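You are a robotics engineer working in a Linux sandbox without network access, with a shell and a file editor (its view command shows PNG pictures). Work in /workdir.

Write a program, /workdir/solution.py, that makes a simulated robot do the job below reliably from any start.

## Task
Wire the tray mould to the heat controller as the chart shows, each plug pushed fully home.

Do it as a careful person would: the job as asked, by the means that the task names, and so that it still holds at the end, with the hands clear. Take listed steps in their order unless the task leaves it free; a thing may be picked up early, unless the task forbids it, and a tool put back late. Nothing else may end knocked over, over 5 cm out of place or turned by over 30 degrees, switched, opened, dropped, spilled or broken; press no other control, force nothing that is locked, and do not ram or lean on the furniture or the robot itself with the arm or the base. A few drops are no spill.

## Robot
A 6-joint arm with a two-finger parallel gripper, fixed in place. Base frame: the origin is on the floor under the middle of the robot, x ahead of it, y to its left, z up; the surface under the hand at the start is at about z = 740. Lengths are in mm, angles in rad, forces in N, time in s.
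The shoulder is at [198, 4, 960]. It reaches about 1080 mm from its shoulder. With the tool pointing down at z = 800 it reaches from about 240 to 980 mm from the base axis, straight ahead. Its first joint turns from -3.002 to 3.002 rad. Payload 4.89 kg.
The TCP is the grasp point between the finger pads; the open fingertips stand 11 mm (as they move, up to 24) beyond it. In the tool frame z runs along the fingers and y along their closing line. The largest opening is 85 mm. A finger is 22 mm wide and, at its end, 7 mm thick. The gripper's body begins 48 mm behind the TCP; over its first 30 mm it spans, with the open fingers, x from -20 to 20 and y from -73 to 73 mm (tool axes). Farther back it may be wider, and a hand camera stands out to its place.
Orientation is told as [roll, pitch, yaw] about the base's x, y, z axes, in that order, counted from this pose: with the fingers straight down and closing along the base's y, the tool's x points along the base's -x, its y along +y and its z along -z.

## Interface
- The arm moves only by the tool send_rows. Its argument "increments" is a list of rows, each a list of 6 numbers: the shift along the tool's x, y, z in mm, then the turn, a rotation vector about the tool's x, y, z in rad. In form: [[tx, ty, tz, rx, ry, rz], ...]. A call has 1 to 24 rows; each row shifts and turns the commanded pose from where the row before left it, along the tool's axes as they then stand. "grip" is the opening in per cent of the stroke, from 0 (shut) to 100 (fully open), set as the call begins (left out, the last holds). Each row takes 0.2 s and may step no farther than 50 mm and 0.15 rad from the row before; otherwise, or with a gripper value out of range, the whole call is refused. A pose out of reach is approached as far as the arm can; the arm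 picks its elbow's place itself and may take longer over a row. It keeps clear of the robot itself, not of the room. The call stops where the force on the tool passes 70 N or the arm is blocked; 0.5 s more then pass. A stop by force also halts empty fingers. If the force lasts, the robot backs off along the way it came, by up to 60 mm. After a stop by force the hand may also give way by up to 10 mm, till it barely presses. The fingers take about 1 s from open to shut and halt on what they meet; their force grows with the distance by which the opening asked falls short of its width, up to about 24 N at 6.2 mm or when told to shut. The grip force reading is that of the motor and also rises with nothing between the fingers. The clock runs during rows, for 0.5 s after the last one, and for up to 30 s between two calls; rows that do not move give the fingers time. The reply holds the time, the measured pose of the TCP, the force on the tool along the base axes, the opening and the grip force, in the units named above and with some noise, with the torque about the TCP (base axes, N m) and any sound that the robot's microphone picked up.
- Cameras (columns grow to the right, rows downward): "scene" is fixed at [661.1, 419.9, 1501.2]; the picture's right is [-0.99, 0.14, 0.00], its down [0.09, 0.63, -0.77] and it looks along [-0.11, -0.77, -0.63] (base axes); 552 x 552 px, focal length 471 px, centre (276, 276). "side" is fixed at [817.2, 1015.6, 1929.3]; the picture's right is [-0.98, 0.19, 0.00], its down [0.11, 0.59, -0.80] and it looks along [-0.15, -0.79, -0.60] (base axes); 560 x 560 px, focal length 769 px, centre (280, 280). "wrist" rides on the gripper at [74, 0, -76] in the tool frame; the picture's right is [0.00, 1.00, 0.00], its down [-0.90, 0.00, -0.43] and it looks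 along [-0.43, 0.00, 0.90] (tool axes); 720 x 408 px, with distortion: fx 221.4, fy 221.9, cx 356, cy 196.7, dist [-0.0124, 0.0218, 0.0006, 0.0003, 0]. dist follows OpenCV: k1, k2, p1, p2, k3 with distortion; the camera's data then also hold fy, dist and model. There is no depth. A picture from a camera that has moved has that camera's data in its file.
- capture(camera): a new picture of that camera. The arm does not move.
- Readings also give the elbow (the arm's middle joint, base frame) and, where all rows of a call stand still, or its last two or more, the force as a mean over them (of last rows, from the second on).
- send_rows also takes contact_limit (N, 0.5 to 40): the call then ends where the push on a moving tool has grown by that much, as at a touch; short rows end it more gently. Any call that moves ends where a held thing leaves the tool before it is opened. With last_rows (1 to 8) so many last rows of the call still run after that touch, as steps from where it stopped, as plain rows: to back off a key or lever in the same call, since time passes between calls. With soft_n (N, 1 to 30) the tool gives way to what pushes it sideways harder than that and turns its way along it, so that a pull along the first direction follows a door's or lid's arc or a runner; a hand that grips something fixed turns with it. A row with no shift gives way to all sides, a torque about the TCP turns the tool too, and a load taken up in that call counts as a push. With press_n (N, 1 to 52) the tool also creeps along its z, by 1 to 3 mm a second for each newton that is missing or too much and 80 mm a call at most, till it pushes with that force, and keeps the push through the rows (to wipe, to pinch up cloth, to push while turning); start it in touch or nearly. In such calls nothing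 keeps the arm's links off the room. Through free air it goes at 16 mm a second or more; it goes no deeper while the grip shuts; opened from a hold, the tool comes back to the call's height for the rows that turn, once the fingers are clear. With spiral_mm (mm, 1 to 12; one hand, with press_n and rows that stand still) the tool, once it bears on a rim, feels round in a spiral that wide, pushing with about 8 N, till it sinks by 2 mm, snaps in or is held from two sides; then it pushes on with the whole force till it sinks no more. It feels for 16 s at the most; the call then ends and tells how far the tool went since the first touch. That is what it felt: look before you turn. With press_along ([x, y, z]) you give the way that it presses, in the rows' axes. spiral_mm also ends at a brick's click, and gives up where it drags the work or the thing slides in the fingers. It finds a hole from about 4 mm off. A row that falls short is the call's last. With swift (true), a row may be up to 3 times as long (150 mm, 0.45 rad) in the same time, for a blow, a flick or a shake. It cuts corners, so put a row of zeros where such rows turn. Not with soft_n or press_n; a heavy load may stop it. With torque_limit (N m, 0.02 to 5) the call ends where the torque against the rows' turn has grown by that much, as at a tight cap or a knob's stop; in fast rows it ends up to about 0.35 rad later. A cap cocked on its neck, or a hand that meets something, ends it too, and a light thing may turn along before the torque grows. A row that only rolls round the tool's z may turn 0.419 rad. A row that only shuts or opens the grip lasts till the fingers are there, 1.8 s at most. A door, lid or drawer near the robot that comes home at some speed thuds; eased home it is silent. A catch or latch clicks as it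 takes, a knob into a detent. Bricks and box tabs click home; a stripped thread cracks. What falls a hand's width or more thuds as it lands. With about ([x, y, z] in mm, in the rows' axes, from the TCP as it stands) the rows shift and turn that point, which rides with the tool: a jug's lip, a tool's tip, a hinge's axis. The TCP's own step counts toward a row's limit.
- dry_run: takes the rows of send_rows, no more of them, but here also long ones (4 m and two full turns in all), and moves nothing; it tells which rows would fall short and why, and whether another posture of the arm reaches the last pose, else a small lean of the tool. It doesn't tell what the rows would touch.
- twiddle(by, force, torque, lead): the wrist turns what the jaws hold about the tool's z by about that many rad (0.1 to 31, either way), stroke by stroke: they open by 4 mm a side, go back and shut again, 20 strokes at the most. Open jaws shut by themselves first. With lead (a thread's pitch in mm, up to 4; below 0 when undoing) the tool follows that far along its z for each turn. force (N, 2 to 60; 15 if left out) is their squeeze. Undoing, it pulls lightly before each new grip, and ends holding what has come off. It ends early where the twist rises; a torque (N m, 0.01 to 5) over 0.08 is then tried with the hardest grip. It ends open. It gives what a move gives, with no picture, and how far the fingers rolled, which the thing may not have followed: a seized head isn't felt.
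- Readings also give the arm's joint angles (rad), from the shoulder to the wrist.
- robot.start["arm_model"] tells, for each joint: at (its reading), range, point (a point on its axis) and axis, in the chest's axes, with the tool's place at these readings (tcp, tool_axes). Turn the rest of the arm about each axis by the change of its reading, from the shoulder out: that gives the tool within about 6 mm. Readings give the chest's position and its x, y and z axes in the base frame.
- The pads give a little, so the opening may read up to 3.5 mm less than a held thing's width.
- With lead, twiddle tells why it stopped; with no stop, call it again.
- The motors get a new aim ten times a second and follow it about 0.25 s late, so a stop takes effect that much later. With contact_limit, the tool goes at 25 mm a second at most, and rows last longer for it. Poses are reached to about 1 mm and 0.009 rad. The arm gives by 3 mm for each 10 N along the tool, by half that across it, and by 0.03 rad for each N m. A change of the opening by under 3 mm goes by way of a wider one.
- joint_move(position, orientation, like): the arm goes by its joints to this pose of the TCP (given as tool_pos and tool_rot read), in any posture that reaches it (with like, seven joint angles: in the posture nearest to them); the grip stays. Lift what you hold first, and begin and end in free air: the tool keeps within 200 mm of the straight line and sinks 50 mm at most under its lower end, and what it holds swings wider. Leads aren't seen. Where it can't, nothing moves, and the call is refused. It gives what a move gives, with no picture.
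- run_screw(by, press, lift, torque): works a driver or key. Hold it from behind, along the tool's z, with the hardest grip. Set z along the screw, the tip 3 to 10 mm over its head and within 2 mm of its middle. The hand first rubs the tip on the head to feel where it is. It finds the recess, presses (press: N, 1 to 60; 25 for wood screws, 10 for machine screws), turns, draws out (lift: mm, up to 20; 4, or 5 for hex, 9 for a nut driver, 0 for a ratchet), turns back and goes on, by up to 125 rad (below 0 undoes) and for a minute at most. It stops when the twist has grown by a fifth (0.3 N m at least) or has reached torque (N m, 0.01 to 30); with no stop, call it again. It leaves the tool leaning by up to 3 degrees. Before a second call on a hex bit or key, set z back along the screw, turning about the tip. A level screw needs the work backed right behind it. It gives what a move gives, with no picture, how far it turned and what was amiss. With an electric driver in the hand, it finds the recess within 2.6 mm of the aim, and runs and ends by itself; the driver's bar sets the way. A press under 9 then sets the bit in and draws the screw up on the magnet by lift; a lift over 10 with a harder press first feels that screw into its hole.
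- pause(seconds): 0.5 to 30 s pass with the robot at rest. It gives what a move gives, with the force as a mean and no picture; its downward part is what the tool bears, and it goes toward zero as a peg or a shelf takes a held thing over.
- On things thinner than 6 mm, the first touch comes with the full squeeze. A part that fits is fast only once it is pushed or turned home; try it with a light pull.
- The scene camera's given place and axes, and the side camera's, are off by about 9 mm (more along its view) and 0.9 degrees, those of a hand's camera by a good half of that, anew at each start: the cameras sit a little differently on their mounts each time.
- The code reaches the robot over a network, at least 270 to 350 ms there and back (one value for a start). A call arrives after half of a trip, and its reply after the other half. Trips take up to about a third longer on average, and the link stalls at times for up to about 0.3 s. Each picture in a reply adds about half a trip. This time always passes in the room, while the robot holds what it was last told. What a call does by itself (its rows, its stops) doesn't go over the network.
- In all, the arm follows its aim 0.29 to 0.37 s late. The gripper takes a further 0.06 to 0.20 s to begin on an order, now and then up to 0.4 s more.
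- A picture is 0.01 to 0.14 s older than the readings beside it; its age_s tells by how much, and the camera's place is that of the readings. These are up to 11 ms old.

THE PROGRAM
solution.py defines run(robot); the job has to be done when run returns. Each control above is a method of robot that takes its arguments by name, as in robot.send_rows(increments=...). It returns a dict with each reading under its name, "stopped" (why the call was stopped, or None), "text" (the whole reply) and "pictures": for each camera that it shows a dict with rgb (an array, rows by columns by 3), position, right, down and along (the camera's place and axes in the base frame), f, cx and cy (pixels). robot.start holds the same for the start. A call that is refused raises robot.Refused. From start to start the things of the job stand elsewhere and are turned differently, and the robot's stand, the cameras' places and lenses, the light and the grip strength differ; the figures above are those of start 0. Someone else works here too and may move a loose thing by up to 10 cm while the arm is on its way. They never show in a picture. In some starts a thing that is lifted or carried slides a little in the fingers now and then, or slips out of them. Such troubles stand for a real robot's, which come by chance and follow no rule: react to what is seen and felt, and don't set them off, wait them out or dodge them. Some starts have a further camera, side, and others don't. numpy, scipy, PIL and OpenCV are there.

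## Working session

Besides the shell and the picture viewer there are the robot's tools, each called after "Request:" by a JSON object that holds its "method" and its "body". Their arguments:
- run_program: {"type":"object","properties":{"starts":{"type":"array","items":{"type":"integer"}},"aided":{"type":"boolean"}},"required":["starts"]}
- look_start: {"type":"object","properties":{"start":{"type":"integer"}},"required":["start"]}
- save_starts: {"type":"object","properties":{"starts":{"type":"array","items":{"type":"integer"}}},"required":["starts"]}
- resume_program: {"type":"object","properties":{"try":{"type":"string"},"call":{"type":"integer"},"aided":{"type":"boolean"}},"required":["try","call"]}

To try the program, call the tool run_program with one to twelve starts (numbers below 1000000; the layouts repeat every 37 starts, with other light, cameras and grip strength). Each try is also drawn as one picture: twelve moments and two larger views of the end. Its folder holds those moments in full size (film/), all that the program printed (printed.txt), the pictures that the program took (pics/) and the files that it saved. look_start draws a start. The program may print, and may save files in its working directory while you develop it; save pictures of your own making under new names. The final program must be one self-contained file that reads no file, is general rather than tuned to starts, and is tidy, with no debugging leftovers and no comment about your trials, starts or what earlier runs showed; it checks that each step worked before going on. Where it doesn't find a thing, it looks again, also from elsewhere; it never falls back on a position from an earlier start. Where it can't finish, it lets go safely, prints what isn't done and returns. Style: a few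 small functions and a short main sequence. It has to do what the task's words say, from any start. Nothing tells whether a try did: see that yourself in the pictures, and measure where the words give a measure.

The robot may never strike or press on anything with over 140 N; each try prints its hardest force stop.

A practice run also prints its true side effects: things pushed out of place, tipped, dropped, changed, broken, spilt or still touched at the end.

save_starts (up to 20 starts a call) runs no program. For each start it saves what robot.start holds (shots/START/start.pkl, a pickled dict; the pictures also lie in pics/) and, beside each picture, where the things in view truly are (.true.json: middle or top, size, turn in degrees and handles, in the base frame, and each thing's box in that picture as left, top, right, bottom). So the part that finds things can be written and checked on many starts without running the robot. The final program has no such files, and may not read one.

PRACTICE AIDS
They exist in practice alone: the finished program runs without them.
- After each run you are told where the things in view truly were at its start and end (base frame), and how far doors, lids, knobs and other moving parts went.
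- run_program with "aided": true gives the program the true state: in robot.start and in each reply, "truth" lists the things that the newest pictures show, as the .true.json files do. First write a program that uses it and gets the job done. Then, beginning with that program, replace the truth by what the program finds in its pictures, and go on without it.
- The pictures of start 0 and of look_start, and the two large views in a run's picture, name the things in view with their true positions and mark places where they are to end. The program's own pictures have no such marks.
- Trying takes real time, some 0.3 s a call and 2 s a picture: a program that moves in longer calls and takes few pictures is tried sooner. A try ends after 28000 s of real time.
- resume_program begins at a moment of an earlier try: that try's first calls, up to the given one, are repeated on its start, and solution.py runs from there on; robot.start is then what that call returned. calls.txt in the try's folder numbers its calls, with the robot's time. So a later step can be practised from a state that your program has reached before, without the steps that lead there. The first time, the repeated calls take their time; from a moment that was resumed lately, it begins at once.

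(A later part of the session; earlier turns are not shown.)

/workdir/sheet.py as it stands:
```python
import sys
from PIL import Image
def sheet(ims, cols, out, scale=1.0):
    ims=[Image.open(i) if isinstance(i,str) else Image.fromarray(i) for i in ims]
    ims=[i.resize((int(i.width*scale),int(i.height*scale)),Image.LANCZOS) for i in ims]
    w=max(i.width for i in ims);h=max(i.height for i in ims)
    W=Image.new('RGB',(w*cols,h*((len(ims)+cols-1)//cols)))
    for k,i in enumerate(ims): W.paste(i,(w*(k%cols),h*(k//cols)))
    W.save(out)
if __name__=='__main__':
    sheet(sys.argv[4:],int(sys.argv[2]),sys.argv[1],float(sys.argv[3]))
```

View /workdir/v/a.png

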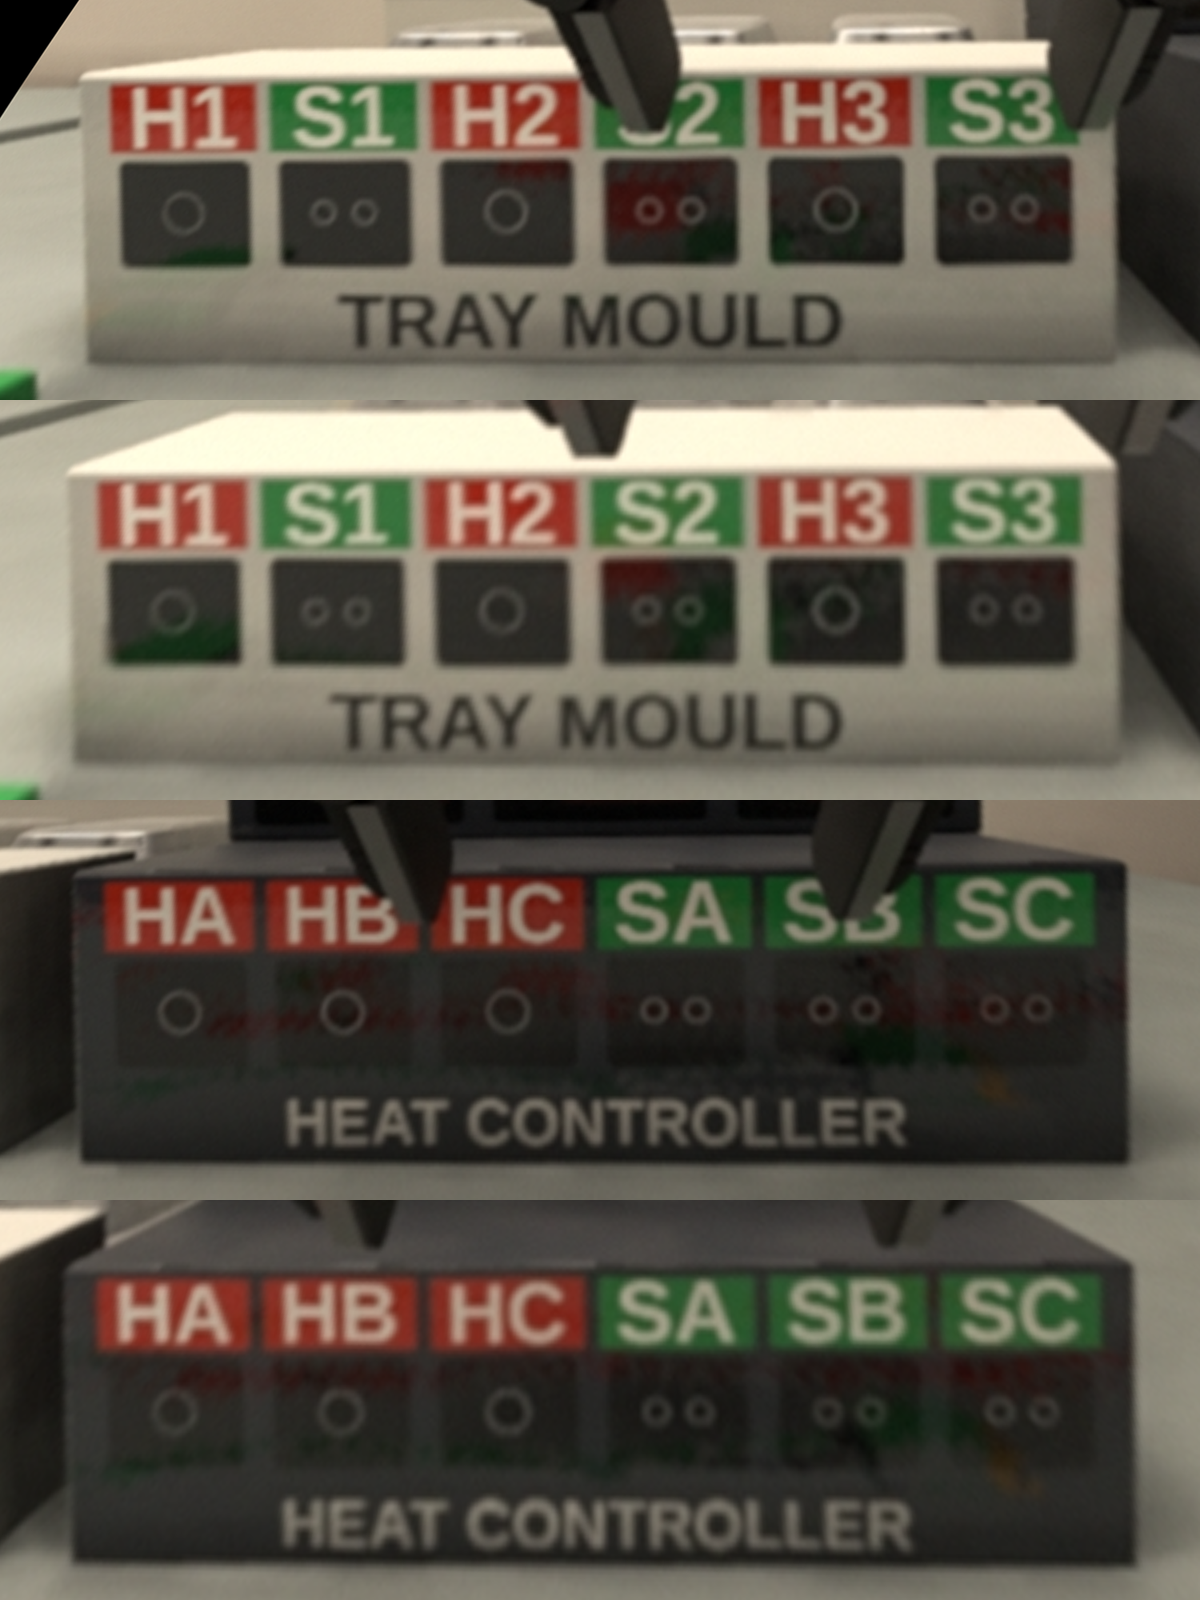

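```bash
cd /workdir; mkdir -p src; cat > src/a_core.py <<'EOF'
"""Wires the tray mould to the heat controller as the chart on the bench shows."""
import itertools
from dataclasses import dataclass, field

import cv2
import numpy as np
from scipy import ndimage, sparse
from scipy.optimize import least_squares, linear_sum_assignment
from scipy.sparse.csgraph import dijkstra
from scipy.spatial.transform import Rotation

RED, GREEN = 1, -1                     # heater and sensor; the sign of their tint
UP = np.array([0.0, 0.0, 1.0])
FINGERS_DOWN = np.diag([-1.0, 1.0, -1.0])
BENCH_Z = 740.0                        # a first guess; the cameras refine it

# A socket panel. Its frame: x into the panel, y to the left, z up, origin amid the sockets.
SOCKET_Y = 42.0 * (2.5 - np.arange(6))
SOCKET_HEIGHT, LABEL_Z, LABEL_SIZE = 38.0, 25.0, (38.5, 18.0)
MOULD_KINDS = (RED, GREEN) * 3
CONTROLLER_KINDS = (RED,) * 3 + (GREEN,) * 3


class Failed(Exception):
    """A step did not work."""


# ---------------------------------------------------------------- geometry

def pose(position=(0, 0, 0), rotation=np.eye(3)):
    matrix = np.eye(4)
    matrix[:3, :3], matrix[:3, 3] = rotation, position
    return matrix


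def turn(yaw=0.0, pitch=0.0, roll=0.0):
    return Rotation.from_euler("xyz", [roll, pitch, yaw]).as_matrix()


def nudge(vector):
    """The pose made of a shift and a rotation vector."""
    return pose(vector[:3], cv2.Rodrigues(np.asarray(vector[3:6], float))[0])


def apply(matrix, points):
    return np.asarray(points, float) @ matrix[:3, :3].T + matrix[:3, 3]


def inverse(matrix):
    return np.linalg.inv(matrix)


def heading(matrix):
    return np.arctan2(matrix[1, 0], matrix[0, 0])


def wrap(angle):
    return (angle + np.pi) % (2 * np.pi) - np.pi


def hand(position, yaw=0.0, lean=0.0, roll=0.0):
    """A tool pose with the camera behind the fingers, which lean forward by lean."""
    return pose(position, turn(yaw, -lean, roll) @ FINGERS_DOWN)


def grid(*axes):
    """Points (..., 3) from one value or range for each of x, y and z."""
    return np.squeeze(np.stack(np.meshgrid(*axes, indexing="ij"), -1)).astype(float)


# ---------------------------------------------------------------- pictures

class View:
    """A picture with the place of its camera."""

    def __init__(self, picture, correction=np.eye(4)):
        self.rgb = np.asarray(picture["rgb"], np.float32)
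        axes = np.array([picture["right"], picture["down"], picture["along"]], float).T
        self.given = pose(picture["position"], Rotation.from_matrix(axes).as_matrix())
        self.pose = self.given @ correction
        self.focal = np.array([picture["f"], picture.get("fy", picture["f"])], float)
        self.centre = np.array([picture["cx"], picture["cy"]], float)
        self.distortion = np.asarray(picture.get("dist", np.zeros(5)), float)

    def project(self, points, camera=None):
        local = apply(inverse(self.pose if camera is None else camera), points)
        x, y = np.moveaxis(np.clip(local[..., :2] / np.maximum(local[..., 2:], 1e-3), -4, 4), -1, 0)
        k1, k2, p1, p2, k3 = self.distortion
        r2 = x * x + y * y
        radial = 1 + r2 * (k1 + r2 * (k2 + r2 * k3))
        bent = (x * radial + 2 * p1 * x * y + p2 * (r2 + 2 * x * x),
                y * radial + 2 * p2 * x * y + p1 * (r2 + 2 * y * y))
        return np.stack(bent, -1) * self.focal + self.centre

    def sample(self, points, image=None):
        """What the picture shows at a 2-D array of points; zero outside it."""
        return lookup(self.rgb if image is None else image, self.project(points))


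def lookup(image, pixels):
    return cv2.remap(image, pixels.astype(np.float32), None, cv2.INTER_LINEAR)


def tint(rgb):
    """Above zero for red, below zero for green, near zero for grey."""
    return (rgb[..., 0] - rgb[..., 1]) / (rgb.sum(-1) + 30.0)


def peak(scores):
    """The best score and its place from the middle of the array, finer than a cell."""
    at = np.array(np.unravel_index(np.argmax(scores), scores.shape))
    place = at - (np.array(scores.shape) - 1) / 2
    if (at == 0).any() or (at == np.array(scores.shape) - 1).any():
        return 0.0, place
    for axis, step in enumerate(np.eye(2, dtype=int)):
        low, mid, high = scores[tuple(at - step)], scores[tuple(at)], scores[tuple(at + step)]
        place[axis] += 0.5 * (low - high) / min(low - 2 * mid + high, -1e-9)
    return float(scores[tuple(at)]), place


def match(image, template):
    return peak(cv2.matchTemplate(image.astype(np.float32), template.astype(np.float32),
                                  cv2.TM_CCOEFF_NORMED))


EOF
cat > src/c_panels.py <<'EOF'
# ---------------------------------------------------------------- the socket panels

def spot_panels(view, centre=(0.0, 0.0), span=1150, cell=6.0):
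    """Rough frames of both panels from their rows of red and green labels, and a score."""
    tints = tint(view.rgb)
    tints -= cv2.medianBlur(np.uint8(128 + 127 * np.clip(4 * tints, -1, 1)), 31) / 508 - 128 / 508
    steps = np.arange(-span, span, cell)
    flat = grid(steps, steps, LABEL_Z)
    best = (0.0, None)
    for yaw in np.radians(np.arange(-180, 180, 3)):
        frame = pose([*centre, BENCH_Z + SOCKET_HEIGHT], turn(yaw))
        beyond = max(apply(inverse(frame), view.pose[:3, 3])[0], inverse(frame)[0, 3] + 350)
        points = flat[steps > beyond]
        if len(points) < 2:
            continue
        strip = cv2.blur(view.sample(apply(frame, points), tints), (int(30 / cell) | 1, 1))
        maps = []
        for kinds in (MOULD_KINDS, CONTROLLER_KINDS):
            labels = [np.clip(kind * np.roll(strip, -int(np.floor(y / cell)), 1), -0.1, 0.12)
                      for kind, y in zip(kinds, SOCKET_Y)]
            maps.append(np.min(labels, 0) + np.mean(labels, 0))
        near = (int(60 / cell) | 1, int(120 / cell) | 1)
        beside = np.roll(ndimage.maximum_filter(maps[1], near), int(320 / cell), 1)
        both = np.minimum(maps[0], beside) + 0.25 * (maps[0] + beside)
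        at = np.unravel_index(np.argmax(both), both.shape)
        if both[at] > best[0]:
            close = np.abs(points - points[at] - [0, -320, 0]).max(-1) < 70
            other = np.unravel_index(np.argmax(np.where(close, maps[1], -1)), both.shape)
            best = (both[at], [frame @ pose(points[i] * [1, 1, 0] - [0, cell / 2, 0]) for i in (at, other)])
    return best


EOF
cat > lib.py <<'EOF'
import glob,pickle,json,time,sys,os
for _f in sorted(glob.glob('/workdir/src/*.py')): exec(compile(open(_f).read(),_f,'exec'))
from sheet import sheet
np.set_printoptions(precision=2,suppress=True,linewidth=170)
def start(s): return pickle.load(open(f'/workdir/shots/{s}/start.pkl','rb'))
def u8(a): return np.clip(a,0,255).astype(np.uint8)
EOF
cat > t3.py <<'EOF'
from lib import *
for s in range(37):
    d=start(s);o=[]
    t=time.time()
    for k,c in d['pictures'].items():
        sc,fr=spot_panels(View(c))
        o.append('%s %.2f %4d %4d %4d|%4d %4d'%(k[:2],sc,*fr[0][:2,3],np.degrees(heading(fr[0])),*(inverse(fr[0])@fr[1])[:2,3]))
    print(s,'   '.join(o),'%.1f'%(time.time()-t))
EOF
python3 t3.py
```

```text
0 sc 0.31  692 -345  -45|   6 -312   wr 0.14  687 -305  -42| -12 -288   si 0.24  696 -282  -45|   0 -294 1.4
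1 sc 0.18  738 -375  -45|   6 -305   wr 0.27  738 -341  -45|   0 -299   si 0.27  734 -337  -45|   0 -299 1.3
2 sc 0.23  854  347    0|   0 -324   wr 0.20  806  329    0|   6 -312   si 0.16  818  317    0|   0 -330 1.3
3 sc 0.27  760 -345  -45|  -6 -317   wr 0.27  764 -316  -45|   0 -311   si 0.29  785 -354  -45|   0 -324 1.4
4 sc 0.20  811 -413  -45|   0 -324   wr 0.09  790 -406  -42| -12 -312   si 0.36  819 -430  -45|   0 -318 1.4
5 sc 0.17  836 -320  -45|  -5 -294   wr 0.23  840 -299  -45|   6 -317   si 0.22  861 -311  -45|   0 -318 1.3
6 sc 0.25  836 -447  -45|   0 -324   wr 0.16  815 -409  -45|   0 -312   si 0.21  806 -417  -45|   0 -318 1.5
7 sc 0.24  311  777   45|   6 -330   wr 0.06  315  527   57| -65 -251   si 0.24  286  777   45|   0 -317 1.5
8 sc 0.25  354  811   45|   0 -330   wr 0.12  273  866   45| -18 -377   si 0.24  324  832   45|   5 -317 1.5
9 sc 0.24  764 -350  -45|   0 -318   wr 0.09  764 -383  -45| -12 -258   si 0.29  781 -375  -45|   0 -324 1.4
10 sc 0.19  895 -294  -45|  -5 -335   wr 0.29  857 -307  -45|   0 -329   si 0.14  836 -320  -45|  -5 -294 1.3
11 sc 0.19  861 -210  -45|   0 -306   wr 0.15  857 -231  -45|   0 -324   si 0.22  836 -235  -45|   6 -324 1.4
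12 sc 0.30  844 -447  -45|   5 -312   wr 0.30  857 -443  -45|   6 -318   si 0.32  853 -447  -45|   0 -306 1.3
13 sc 0.34  743 -342  -48|   6 -300   wr 0.27  730 -341  -45|   0 -311   si 0.24  726 -328  -45|   0 -311 1.3
14 sc 0.23  818  275    0|   0 -312   wr 0.12  818  281    0| -12 -300   si 0.27  824  293    0|   0 -318 1.4
15 sc 0.24  861 -320  -45|  -5 -342   wr 0.26  806 -350  -45|   0 -306   si 0.23  794 -345  -45|   0 -311 1.4
16 sc 0.22  768 -405  -45|   0 -330   wr 0.28  772 -366  -45|   0 -317   si 0.34  772 -400  -45|   0 -293 1.4
17 sc 0.21  772 -426  -45|   0 -324   wr 0.16  768 -439  -45|   5 -318   si 0.34  777 -456  -45|   0 -317 1.4
18 sc 0.22  794 -226  -45|   0 -312   wr 0.27  844 -235  -45|   0 -324   si 0.25  840 -231  -45|   0 -318 1.6
19 sc 0.26  688 -316  -45|   6 -323   wr 0.27  709 -303  -45|  -5 -329   si 0.23  709 -277  -45|  -6 -312 1.4
20 sc 0.18  690 -301  -48|  11 -305   wr 0.26  700 -294  -45|   6 -324   si 0.29  704 -307  -45|   0 -324 1.3
21 sc 0.25  802 -422  -45|   0 -300   wr 0.23  811 -405  -45|   0 -318   si 0.24  789 -409  -45|   0 -294 1.3
22 sc 0.28  806 -282  -45|   0 -329   wr 0.28  806 -265  -45|   6 -318   si 0.22  794 -286  -45|   6 -329 1.3
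23 sc 0.22  806 -383  -45|   6 -294   wr 0.10  819 -422  -45| -11 -251   si 0.20  819 -413  -45|   0 -294 1.4
24 sc 0.22  751 -396  -45|   0 -323   wr 0.12  734 -422  -45| -11 -276   si 0.21  743 -413  -45|  -5 -312 1.3
25 sc 0.27  755 -366  -45|   6 -312   wr 0.18  726 -345  -45|   0 -312   si 0.28  764 -333  -45|   0 -306 1.3
26 sc 0.22  675 -371  -45|   0 -305   wr 0.17  717 -380  -42| -24 -323   si 0.21  688 -375  -45|  -6 -312 1.3
27 sc 0.28  870 -337  -45|   0 -317   wr 0.13  887 -354  -45|   0 -306   si 0.26  887 -328  -45|   0 -312 1.4
28 sc 0.26  853 -379  -45|   0 -305   wr 0.26  840 -375  -45|   0 -318   si 0.24  836 -388  -45|   0 -324 1.3
29 sc 0.32  781 -358  -45|   6 -336   wr 0.29  777 -311  -45|  -6 -299   si 0.29  785 -294  -45|   0 -324 1.4
30 sc 0.21  806 -434  -45|   0 -324   wr 0.16  815 -409  -45|   0 -300   si 0.08 1092 -616  -57|  18 -251 1.4
31 sc 0.28  870 -421  -48|  11 -311   wr 0.26  891 -409  -45|   0 -330   si 0.30  874 -409  -45|   0 -306 1.4
32 sc 0.28  798 -341  -45|   0 -288   wr 0.26  823 -341  -45|   0 -324   si 0.25  819 -337  -45|   0 -330 1.6
33 sc 0.31  786 -247  -48|  11 -312   wr 0.23  772 -222  -45|   5 -318   si 0.30  764 -282  -45|   0 -324 1.5
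34 sc 0.23  772 -434  -45|   0 -318   wr 0.13  772 -451  -45| -12 -294   si 0.27  777 -439  -45|   0 -306 1.6
35 sc 0.27  764 -299  -45|   0 -288   wr 0.29  781 -307  -45|   0 -324   si 0.27  781 -299  -45|   0 -317 1.8
36 sc 0.22  874 -409  -45|   0 -318   wr 0.09  871 -406  -42| -18 -269   si 0.21  887 -422  -45|  -6 -312 1.6
```

```bash
cd /workdir; cat > src/b_arm.py <<'EOF'
# ---------------------------------------------------------------- the arm

class Arm:
    """Moves the tool between poses given in the base frame."""

    def __init__(self, robot):
        self.robot, self.reading = robot, robot.start
        self.model = robot.start["arm_model"]
        self.chest = pose(robot.start["chest position"], np.array(robot.start["chest axes"]).T)
        self.aim = self.pose
        self.correction = np.eye(4)    # from the hand camera's given place to its true one

    @property
    def pose(self):
        roll, pitch, yaw = self.reading["tool_rot"]
        return pose(self.reading["tool_pos"], turn(yaw, pitch, roll) @ FINGERS_DOWN)

    def send(self, rows, opening=None, **options):
        if opening is not None:
            options["grip"] = float(np.clip(opening / 0.85, 0, 100))
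        self.reading = self.robot.send_rows(increments=np.array(rows, float).tolist(), **options)
        for row in rows:
            self.aim = self.aim @ nudge(row)
        if self.reading["stopped"] or "press_n" in options or "soft_n" in options:
            self.aim = self.pose
        return not self.reading["stopped"]

    def move(self, *targets, step=45.0, rest=0, **options):
        """Goes through the poses on straight lines; false if the move was stopped."""
        rows, here = [], self.aim
        for target in targets:
            shift = target[:3, 3] - here[:3, 3]
            twist = Rotation.from_matrix(here[:3, :3].T @ target[:3, :3]).as_rotvec()
            count = int(max(np.linalg.norm(shift) / step, np.linalg.norm(twist) / 0.13)) + 1
            for _ in range(count):
                rows.append(np.r_[here[:3, :3].T @ shift, twist] / count)
                here = here @ nudge(rows[-1])
        rows += [np.zeros(6)] * rest
        return all(self.send(rows[i:i + 24], **options) for i in range(0, len(rows), 24))

    def look(self, camera="wrist"):
        picture = self.robot.capture(camera=camera)["pictures"][camera]
        return View(picture, self.correction if camera == "wrist" else np.eye(4))

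    def joints_for(self, target):
        """Joint angles for a tool pose in the present posture, or None if it is out of reach."""
        model, goal = self.model, inverse(self.chest) @ target
        low, high = np.array(model["range"]).T
        angles = np.array(self.reading["joint angles"], float)
        for _ in range(60):
            chain, joints = np.eye(4), []
            for point, axis, change in zip(model["point"], model["axis"], angles - model["at"]):
                joints.append((apply(chain, point), chain[:3, :3] @ axis))
                chain = chain @ nudge(np.r_[point, np.multiply(axis, change)]) @ pose(np.negative(point))
            tool = chain @ pose(model["tcp"], np.array(model["tool_axes"]).T)
            error = np.r_[(goal[:3, 3] - tool[:3, 3]) / 400,
                          Rotation.from_matrix(goal[:3, :3] @ tool[:3, :3].T).as_rotvec()]
            if np.linalg.norm(error) < 2e-3:
                return angles
            jacobian = np.array([np.r_[np.cross(axis, tool[:3, 3] - point) / 400, axis]
                                 for point, axis in joints])
            change = np.linalg.solve(jacobian @ jacobian.T + 1e-3 * np.eye(len(angles)), jacobian @ error)
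            angles = np.clip(angles + change * min(1, 0.35 / np.abs(change).max()), low, high)
        return None


EOF
cat > t4.py <<'EOF'
from lib import *
class R: pass
for s in range(37):
    d=start(s);r=R();r.start=d;a=Arm(r)
    t=json.load(open(f'shots/{s}/pics/000_scene.true.json'))['things']
    P=[(np.array(x['centre']),np.radians(x['yaw']+90)) for x in t if 'plug' in x['name']]
    c=np.array(t[-1]['corners']);c=np.unique(c,axis=0);e=(c[0]-c[-1]);e/=np.linalg.norm(e)
    P+=[(c[0]+26*e,np.arctan2(e[1],e[0])),(c[-1]-26*e,np.arctan2(-e[1],-e[0]))]
    o=[]
    for p,y in P:
        if np.hypot(p[0]-60,p[1])>880:
            o.append('%d %s'%(np.hypot(p[0]-60,p[1]),[None if (q:=a.joints_for(hand(p+[0,0,15],y,l))) is None else round(float(q[3]),2) for l in (0,.2,.4,.6)]))
    print(s,o)
EOF
python3 t4.py
```

```text
0 []
1 []
2 ['911 [0.37, 0.71, 0.91, 1.04]']
3 []
4 []
5 ['927 [None, 0.52, 0.72, 0.86]']
6 []
7 []
8 ['886 [0.62, 0.81, 0.94, 1.04]']
9 []
10 ['886 [0.63, 0.88, 1.06, 1.19]']
11 []
12 ['910 [0.4, 0.66, 0.82, 0.93]', '880 [0.67, 0.76, 0.83, 0.87]', '895 [0.55, 0.68, 0.75, 0.8]', '898 [0.52, 0.68, 0.79, 0.87]']
13 []
14 []
15 []
16 []
17 []
18 []
19 []
20 []
21 ['917 [0.29, 0.57, 0.73, 0.85]']
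22 []
23 []
24 []
25 []
26 []
27 ['883 [0.65, 0.8, 0.91, 0.99]']
28 []
29 []
30 ['932 [None, 0.5, 0.73, 0.88]']
31 ['914 [0.33, 0.62, 0.79, 0.91]', '898 [0.51, 0.75, 0.91, 1.02]']
32 []
33 []
34 ['904 [0.45, 0.71, 0.87, 0.98]']
35 []
36 ['919 [0.25, 0.51, 0.65, 0.75]']
```

```bash
cd /workdir; cat src/*.py > solution.py; cat >> solution.py <<'EOF'
import pickle
def run(robot):
    arm = Arm(robot)
    mount = inverse(arm.pose) @ View(robot.start['pictures']['wrist']).given
    sc, frames = max((spot_panels(View(c)) for c in robot.start['pictures'].values()), key=lambda t: t[0])
    log = []
    def snap(T, tag):
        arm.move(T, rest=3)
        r1 = arm.reading
        pic = robot.capture(camera='wrist')['pictures']['wrist']
        r2 = robot.pause(seconds=0.5)
        log.append(dict(tag=tag, aim=T, r1=r1, r2=r2, pic=pic))
    mid = pose((frames[0][:3, 3] + frames[1][:3, 3]) / 2, frames[0][:3, :3])
    snap(mid @ hand([-160, 0, 170], 0, 0.45), 'over')
    for i, F in enumerate(frames):
        for az, el, roll, D, off in [(0, 35, 0, 185, 0), (35, 35, 15, 185, 5), (30, 55, -25, 185, 0), (0, 55, 0, 170, 0), (-30, 55, 25, 185, 0), (-35, 35, -15, 185, 5), (0, 35, 0, 170, 25), (0, 30, 0, 250, 10)]:
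            R = turn(np.radians(az), np.radians(el))
            cam = pose(-D * R[:, 0], turn(np.radians(az), np.radians(el - off), np.radians(roll)) @ np.array([[0, 0, 1], [1, 0, 0], [0, 1, 0.]]))
            T = F @ cam @ inverse(mount)
            if arm.joints_for(T) is not None:
                snap(T, i)
    pickle.dump((frames, log), open('log.pkl', 'wb'))
EOF
```

```text
(no output)
```

Request:
{"method": "run_program", "body": {"starts": [0,1,7,31]}}

```text
start 0: the program ran to its end; ended at 79 s after 51 calls; force stops 0; side effects: none; picture: runs/004_start0/film.png
truly, at the start (base frame, mm): heater lead middle [422.0, -223.0, 744.0]; heater plug middle [610.0, -23.0, 749.0], turned -43.0 degrees; heater plug middle [233.0, -422.0, 749.0], turned 137.0 degrees; sensor lead middle [458.0, -257.0, 744.0]; sensor plug middle [651.0, -62.0, 746.0], turned -45.0 degrees; sensor plug middle [265.0, -451.0, 746.0], turned 133.0 degrees; heater lead middle [477.0, -326.0, 744.0]; heater plug middle [662.0, -123.0, 749.0], turned -49.0 degrees; heater plug middle [295.0, -531.0, 749.0], turned 138.0 degrees; sensor lead middle [386.0, -370.0, 744.0]; sensor plug middle [645.0, -285.0, 747.0], turned -74.0 degrees; sensor plug middle [158.0, -509.0, 746.0], turned 135.0 degrees; heater lead middle [458.0, -419.0, 744.0]; heater plug middle [648.0, -221.0, 749.0], turned -44.0 degrees; heater plug middle [268.0, -617.0, 749.0], turned 136.0 degrees; sensor lead middle [582.0, -371.0, 743.0]
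truly, at the end (base frame, mm): heater lead middle [422.0, -223.0, 744.0]; heater plug middle [610.0, -23.0, 749.0], turned -43.0 degrees; heater plug middle [233.0, -422.0, 749.0], turned 137.0 degrees; sensor lead middle [458.0, -257.0, 744.0]; sensor plug middle [651.0, -62.0, 746.0], turned -45.0 degrees; sensor plug middle [265.0, -451.0, 746.0], turned 133.0 degrees; heater lead middle [477.0, -326.0, 744.0]; heater plug middle [662.0, -123.0, 749.0], turned -49.0 degrees; heater plug middle [295.0, -531.0, 749.0], turned 138.0 degrees; sensor lead middle [386.0, -370.0, 744.0]; sensor plug middle [645.0, -285.0, 747.0], turned -74.0 degrees; sensor plug middle [158.0, -509.0, 746.0], turned 135.0 degrees; heater lead middle [458.0, -419.0, 744.0]; heater plug middle [648.0, -221.0, 749.0], turned -44.0 degrees; heater plug middle [268.0, -617.0, 749.0], turned 136.0 degrees; sensor lead middle [582.0, -371.0, 743.0]

start 1: the program ran to its end; ended at 80 s after 51 calls; force stops 0; side effects: none; picture: runs/004_start1/film.png
truly, at the start (base frame, mm): heater lead middle [556.0, -220.0, 745.0]; heater plug middle [763.0, -44.0, 749.0], turned -45.0 degrees; heater plug middle [345.0, -391.0, 749.0], turned 135.0 degrees; sensor lead middle [498.0, -300.0, 743.0]; sensor plug middle [707.0, -126.0, 747.0], turned -57.0 degrees; sensor plug middle [327.0, -512.0, 746.0], turned 147.0 degrees; heater lead middle [412.0, -347.0, 744.0]; heater plug middle [599.0, -146.0, 749.0], turned -45.0 degrees; heater plug middle [232.0, -554.0, 749.0], turned 142.0 degrees; sensor lead middle [658.0, -356.0, 743.0]; sensor plug middle [848.0, -159.0, 746.0], turned -42.0 degrees; sensor plug middle [474.0, -560.0, 750.0], turned 139.0 degrees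; heater lead middle [492.0, -384.0, 744.0]; heater plug middle [679.0, -184.0, 749.0], turned -43.0 degrees; heater plug middle [304.0, -585.0, 749.0], turned 137.0 degrees; sensor lead middle [613.0, -423.0, 744.0]
truly, at the end (base frame, mm): heater lead middle [556.0, -220.0, 745.0]; heater plug middle [763.0, -44.0, 749.0], turned -45.0 degrees; heater plug middle [345.0, -391.0, 749.0], turned 135.0 degrees; sensor lead middle [498.0, -300.0, 743.0]; sensor plug middle [707.0, -126.0, 747.0], turned -57.0 degrees; sensor plug middle [327.0, -512.0, 746.0], turned 147.0 degrees; heater lead middle [412.0, -347.0, 744.0]; heater plug middle [599.0, -146.0, 749.0], turned -45.0 degrees; heater plug middle [232.0, -554.0, 749.0], turned 142.0 degrees; sensor lead middle [658.0, -356.0, 743.0]; sensor plug middle [848.0, -159.0, 746.0], turned -42.0 degrees; sensor plug middle [474.0, -560.0, 750.0], turned 139.0 degrees; heater lead middle [492.0, -384.0, 744.0]; heater plug middle [679.0, -184.0, 749.0], turned -43.0 degrees; heater plug middle [304.0, -585.0, 749.0], turned 137.0 degrees; sensor lead middle [613.0, -423.0, 744.0]

start 7: the program ran to its end; ended at 84 s after 51 calls; force stops 0; side effects: none; picture: runs/004_start7/film.png
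truly, at the start (base frame, mm): heater lead middle [331.0, 408.0, 744.0]; heater plug middle [122.0, 585.0, 749.0], turned 50.0 degrees; heater plug middle [541.0, 231.0, 749.0], turned -130.0 degrees; sensor lead middle [256.0, 528.0, 743.0]; sensor plug middle [62.0, 721.0, 746.0], turned 45.0 degrees; sensor plug middle [450.0, 334.0, 746.0], turned -135.0 degrees; heater lead middle [288.0, 584.0, 744.0]; heater plug middle [108.0, 792.0, 749.0], turned 41.0 degrees; heater plug middle [467.0, 377.0, 749.0], turned -139.0 degrees; sensor lead middle [382.0, 504.0, 744.0]; sensor plug middle [184.0, 693.0, 749.0], turned 51.0 degrees; sensor plug middle [571.0, 306.0, 746.0], turned -136.0 degrees; heater lead middle [379.0, 586.0, 744.0]; heater plug middle [186.0, 782.0, 749.0], turned 45.0 degrees; heater plug middle [572.0, 391.0, 749.0], turned -135.0 degrees; sensor lead middle [394.0, 635.0, 743.0]
truly, at the end (base frame, mm): heater lead middle [331.0, 408.0, 744.0]; heater plug middle [122.0, 585.0, 749.0], turned 50.0 degrees; heater plug middle [541.0, 231.0, 749.0], turned -130.0 degrees; sensor lead middle [256.0, 528.0, 743.0]; sensor plug middle [62.0, 721.0, 746.0], turned 45.0 degrees; sensor plug middle [450.0, 334.0, 746.0], turned -135.0 degrees; heater lead middle [288.0, 584.0, 744.0]; heater plug middle [108.0, 792.0, 749.0], turned 41.0 degrees; heater plug middle [467.0, 377.0, 749.0], turned -139.0 degrees; sensor lead middle [382.0, 504.0, 744.0]; sensor plug middle [184.0, 693.0, 749.0], turned 51.0 degrees; sensor plug middle [571.0, 306.0, 746.0], turned -136.0 degrees; heater lead middle [379.0, 586.0, 744.0]; heater plug middle [186.0, 782.0, 749.0], turned 45.0 degrees; heater plug middle [572.0, 391.0, 749.0], turned -135.0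 degrees; sensor lead middle [394.0, 635.0, 743.0]

start 31: the program ran to its end; ended at 84 s after 51 calls; force stops 0; side effects: none; picture: runs/004_start31/film.png
truly, at the start (base frame, mm): heater lead middle [572.0, -362.0, 744.0]; heater plug middle [759.0, -161.0, 749.0], turned -43.0 degrees; heater plug middle [385.0, -563.0, 749.0], turned 137.0 degrees; sensor lead middle [667.0, -308.0, 743.0]; sensor plug middle [853.0, -106.0, 746.0], turned -43.0 degrees; sensor plug middle [481.0, -509.0, 746.0], turned 137.0 degrees; heater lead middle [622.0, -438.0, 744.0]; heater plug middle [819.0, -248.0, 749.0], turned -46.0 degrees; heater plug middle [425.0, -629.0, 749.0], turned 134.0 degrees; sensor lead middle [751.0, -385.0, 743.0]; sensor plug middle [953.0, -198.0, 746.0], turned -48.0 degrees; sensor plug middle [550.0, -571.0, 746.0], turned 133.0 degrees; heater lead middle [710.0, -450.0, 744.0]; heater plug middle [917.0, -271.0, 749.0], turned -56.0 degrees; heater plug middle [520.0, -649.0, 749.0], turned 137.0 degrees; sensor lead middle [663.0, -533.0, 743.0]
truly, at the end (base frame, mm): heater lead middle [572.0, -362.0, 744.0]; heater plug middle [759.0, -161.0, 749.0], turned -43.0 degrees; heater plug middle [385.0, -563.0, 749.0], turned 137.0 degrees; sensor lead middle [667.0, -308.0, 743.0]; sensor plug middle [853.0, -106.0, 746.0], turned -43.0 degrees; sensor plug middle [481.0, -509.0, 746.0], turned 137.0 degrees; heater lead middle [622.0, -438.0, 744.0]; heater plug middle [819.0, -248.0, 749.0], turned -46.0 degrees; heater plug middle [425.0, -629.0, 749.0], turned 134.0 degrees; sensor lead middle [751.0, -385.0, 743.0]; sensor plug middle [953.0, -198.0, 746.0], turned -48.0 degrees; sensor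 plug middle [550.0, -571.0, 746.0], turned 133.0 degrees; heater lead middle [710.0, -450.0, 744.0]; heater plug middle [917.0, -271.0, 749.0], turned -56.0 degrees; heater plug middle [520.0, -649.0, 749.0], turned 137.0 degrees; sensor lead middle [663.0, -533.0, 743.0]
```

```bash
cd /workdir; cat > t5.py <<'EOF'
from lib import *
def P(r):
    a,b,c=r['tool_rot'];return pose(r['tool_pos'],turn(c,b,a)@FINGERS_DOWN)
def v(T): return np.r_[T[:3,3],1000*Rotation.from_matrix(T[:3,:3]).as_rotvec()]
np.set_printoptions(precision=1)
for s in (1,31):
    fr,log=pickle.load(open(f'runs/004_start{s}/log.pkl','rb'))
    M0=inverse(P(start(s)))@View(start(s)['pictures']['wrist']).given
    for e in log:
        print(v(inverse(e['aim'])@P(e['r2'])),v(inverse(P(e['r1']))@P(e['r2'])),v(inverse(P(e['r2']))@View(e['pic']).given@inverse(M0)))
    print()
sheet([e['pic']['rgb'] for e in log[:1]+log[9:]],3,'v/a.png',0.7)
EOF
python3 t5.py
```

```text
[ 1.6 -0.  -1.  -1.4 -1.   3.2] [-0.1  0.1  0.  -0.   0.  -0. ] [-0.5 -0.3 -0.2 -1.9  0.4 -0.6]
[ 0.9  0.1 -0.5  1.7  4.2  3.9] [ 0.  0.  0.  2.  0. -0.] [-0.4 -0.   0.  -1.4  1.  -0.3]
[-0.3  0.1 -0.   1.4  1.7 -3.6] [-0.1  0.1 -0.  -0.  -0.   0. ] [-0.4 -0.  -0.4  0.5  0.6  0.7]
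[-0.1 -0.7 -0.  -0.6 -5.8  1.4] [ 0.  -0.1 -0.1  0.   0.  -0. ] [0.  0.4 0.  1.2 0.6 0.6]
[-0.4 -0.6  0.3 -0.7  1.2 -3.6] [ 0. -0. -0. -0. -0. -0.] [-0.7  0.  -0.   0.   0.2  0.4]
[-0.3 -0.2  0.8 -3.5 -0.8  0.5] [ 0.1 -0.  -0.  -0.  -0.  -0. ] [-1.  -0.  -0.1 -0.4  1.6 -0.2]
[ 0.1  0.1 -0.1 -0.6  0.5  0.4] [-0.1 -0.  -0.1  0.  -0.  -0. ] [-0.8 -0.2  0.4 -0.9  0.1  0.3]
[ 0.3 -0.8 -0.1  2.7 -2.4  0.5] [ 0. -0.  0. -0.  0.  0.] [-0.7 -0.1 -0.1  1.   1.  -0.5]
[-0.6 -0.1 -0.5  1.1 -4.   1.9] [ 0.  0. -0. -0. -0. -0.] [-0.7 -0.1 -0.3  0.2  0.6  0. ]
[-0.2  0.7 -0.7  3.8  1.2  3.9] [ 0.1  0.1 -0.  -0.   0.  -0. ] [-0.8 -0.4  0.  -0.1 -0.6 -0.5]
[-0.1  0.1  0.  -0.7  1.7  4.2] [ 0.  0.  0.  0. -0. -0.] [-0.2 -0.1  0.1  0.1 -0.9 -1.2]
[ 0.7 -0.5  0.2 -0.4 -4.4  3.1] [ 0.  -0.1  0.  -0.   0.   0. ] [ 0.1  0.1 -0.1 -0.2  1.  -0.1]
[ 0.2 -1.2 -0.7  0.1  1.2  1.3] [ 0.  0.  0. -0. -0. -0.] [-0.4 -0.4 -0.  -0.3  0.7 -0.5]
[-0.5 -0.2 -0.8  1.9  0.4 -4.3] [ 0. -0.  0.  0. -0.  0.] [-1.2 -0.2  0.1 -0.8  0.9  0.5]
[ 0.2 -1.2 -0.1  1.5  0.9  2. ] [ 0.   0.   0.  -1.   1.9 -0.5] [-0.5 -0.4  0.5 -0.5 -0.1  0.5]
[ 0.  -0.1 -0.1  3.3 -2.4  1.7] [ 0.  -0.1 -0.1  1.6  0.   1.2] [-0.5 -0.2 -0.1 -0.2 -0.3 -0.6]
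[ 0.5 -1.  -0.7  0.5 -4.   3.3] [ 0. -0.  0. -0.  0.  0.] [-0.6 -0.  -0.1  0.9  0.7  0.2]

[ 1.6 -3.5 -4.  -1.  -0.  -2.2] [-0.  -0.1 -0.1 -0.   0.  -0. ] [-0.1  0.4  0.9  0.1 -1.1  0.5]
[ 2.3 -0.4 -3.6 -0.1  2.4  2.5] [-0.   0.  -0.1  0.  -0.  -0. ] [-0.3  0.5  0.8 -0.6 -0.3  0. ]
[-0.2  0.7 -0.2 -1.7 -0.5  0.2] [-0.   0.1  0.1 -0.  -0.   0. ] [-0.4  0.3  0.5 -0.8 -0.5  0.4]
[ 0.2  0.5 -0.3  1.3 -0.  -2.1] [ 0.1 -0.1  0.   0.   0.   0. ] [-0.1  0.3  0.5 -0.6 -1.   0.1]
[-0.  -0.9 -1.1 -0.1  2.4 -2. ] [-0.   0.  -0.1  0.   0.   0. ] [-0.5  0.6  0.5  0.  -0.7  0.2]
[ 0.3 -0.6 -0.8  2.4  0.9 -2.8] [ 0.  -0.   0.1  0.   0.   0. ] [-0.8  1.1  0.4 -1.  -1.4  1.1]
[ 1.9 -0.8 -0.5  1.5  3.6 -1.5] [ 0.  0.  0. -1. -0.  0.] [-0.5  0.8  0.9  0.4  0.   0.7]
[ 1.4  1.2 -0.6 -1.4  2.7  2.7] [ 0.1 -0.   0.1  0.   0.  -0. ] [-0.3  0.4  0.6  0.3 -0.4  0.4]
[ 0.3  1.9 -1.2  1.1 -2.8 -1.6] [ 0.1 -0.1 -0.  -0.   0.   0. ] [-0.7  0.5  0.9 -0.1 -0.4  0.5]
[ 0.4  1.5 -1.7 -0.6 -1.6 -1.8] [-0.1  0.1 -0.1 -0.   0.  -0. ] [-0.6  0.6  0.8 -0.3  0.6 -0.9]
[-0.3  1.9 -0.1 -1.6 -2.   1.5] [-0.   0.   0.1 -0.  -0.  -0. ] [-0.3  0.3  0.3 -0.3 -1.   0.1]
[ 1.2  0.2 -1.1 -3.3 -1.2  1.3] [ 0.   0.   0.   0.2 -1.5  2.4] [-0.1  0.2  0.2  0.3  0.4 -0.8]
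[ 1.   0.5 -0.4  2.4  2.4  1. ] [-0. -0.  0. -0. -0. -0.] [-0.3  0.6  0.4  0.5 -0.8 -0. ]
[-0.3 -0.9  0.3 -1.6  2.8 -2.3] [ 0.1  0.1  0.  -0.  -0.   0. ] [-0.5  1.1  0.7  0.5 -0.8  0.8]
[ 1.6  0.2 -1.2  0.6  0.2  1.2] [ 0.  -0.1  0.   0.  -0.   0. ] [-0.6  0.6  0.5  0.  -0.6  0.2]
[ 1.8 -0.  -0.7 -1.3 -3.2 -3.7] [ 0. -0.  0.  0.  0.  0.] [-0.5  0.4  0.8  0.8  0.3  0.6]
[ 0.7  1.1  0.4  1.7 -2.8 -3. ] [-0. -0.  0. -0.  0.  0.] [-0.5  0.6  0.8 -1.9 -0.6 -0.6]
```

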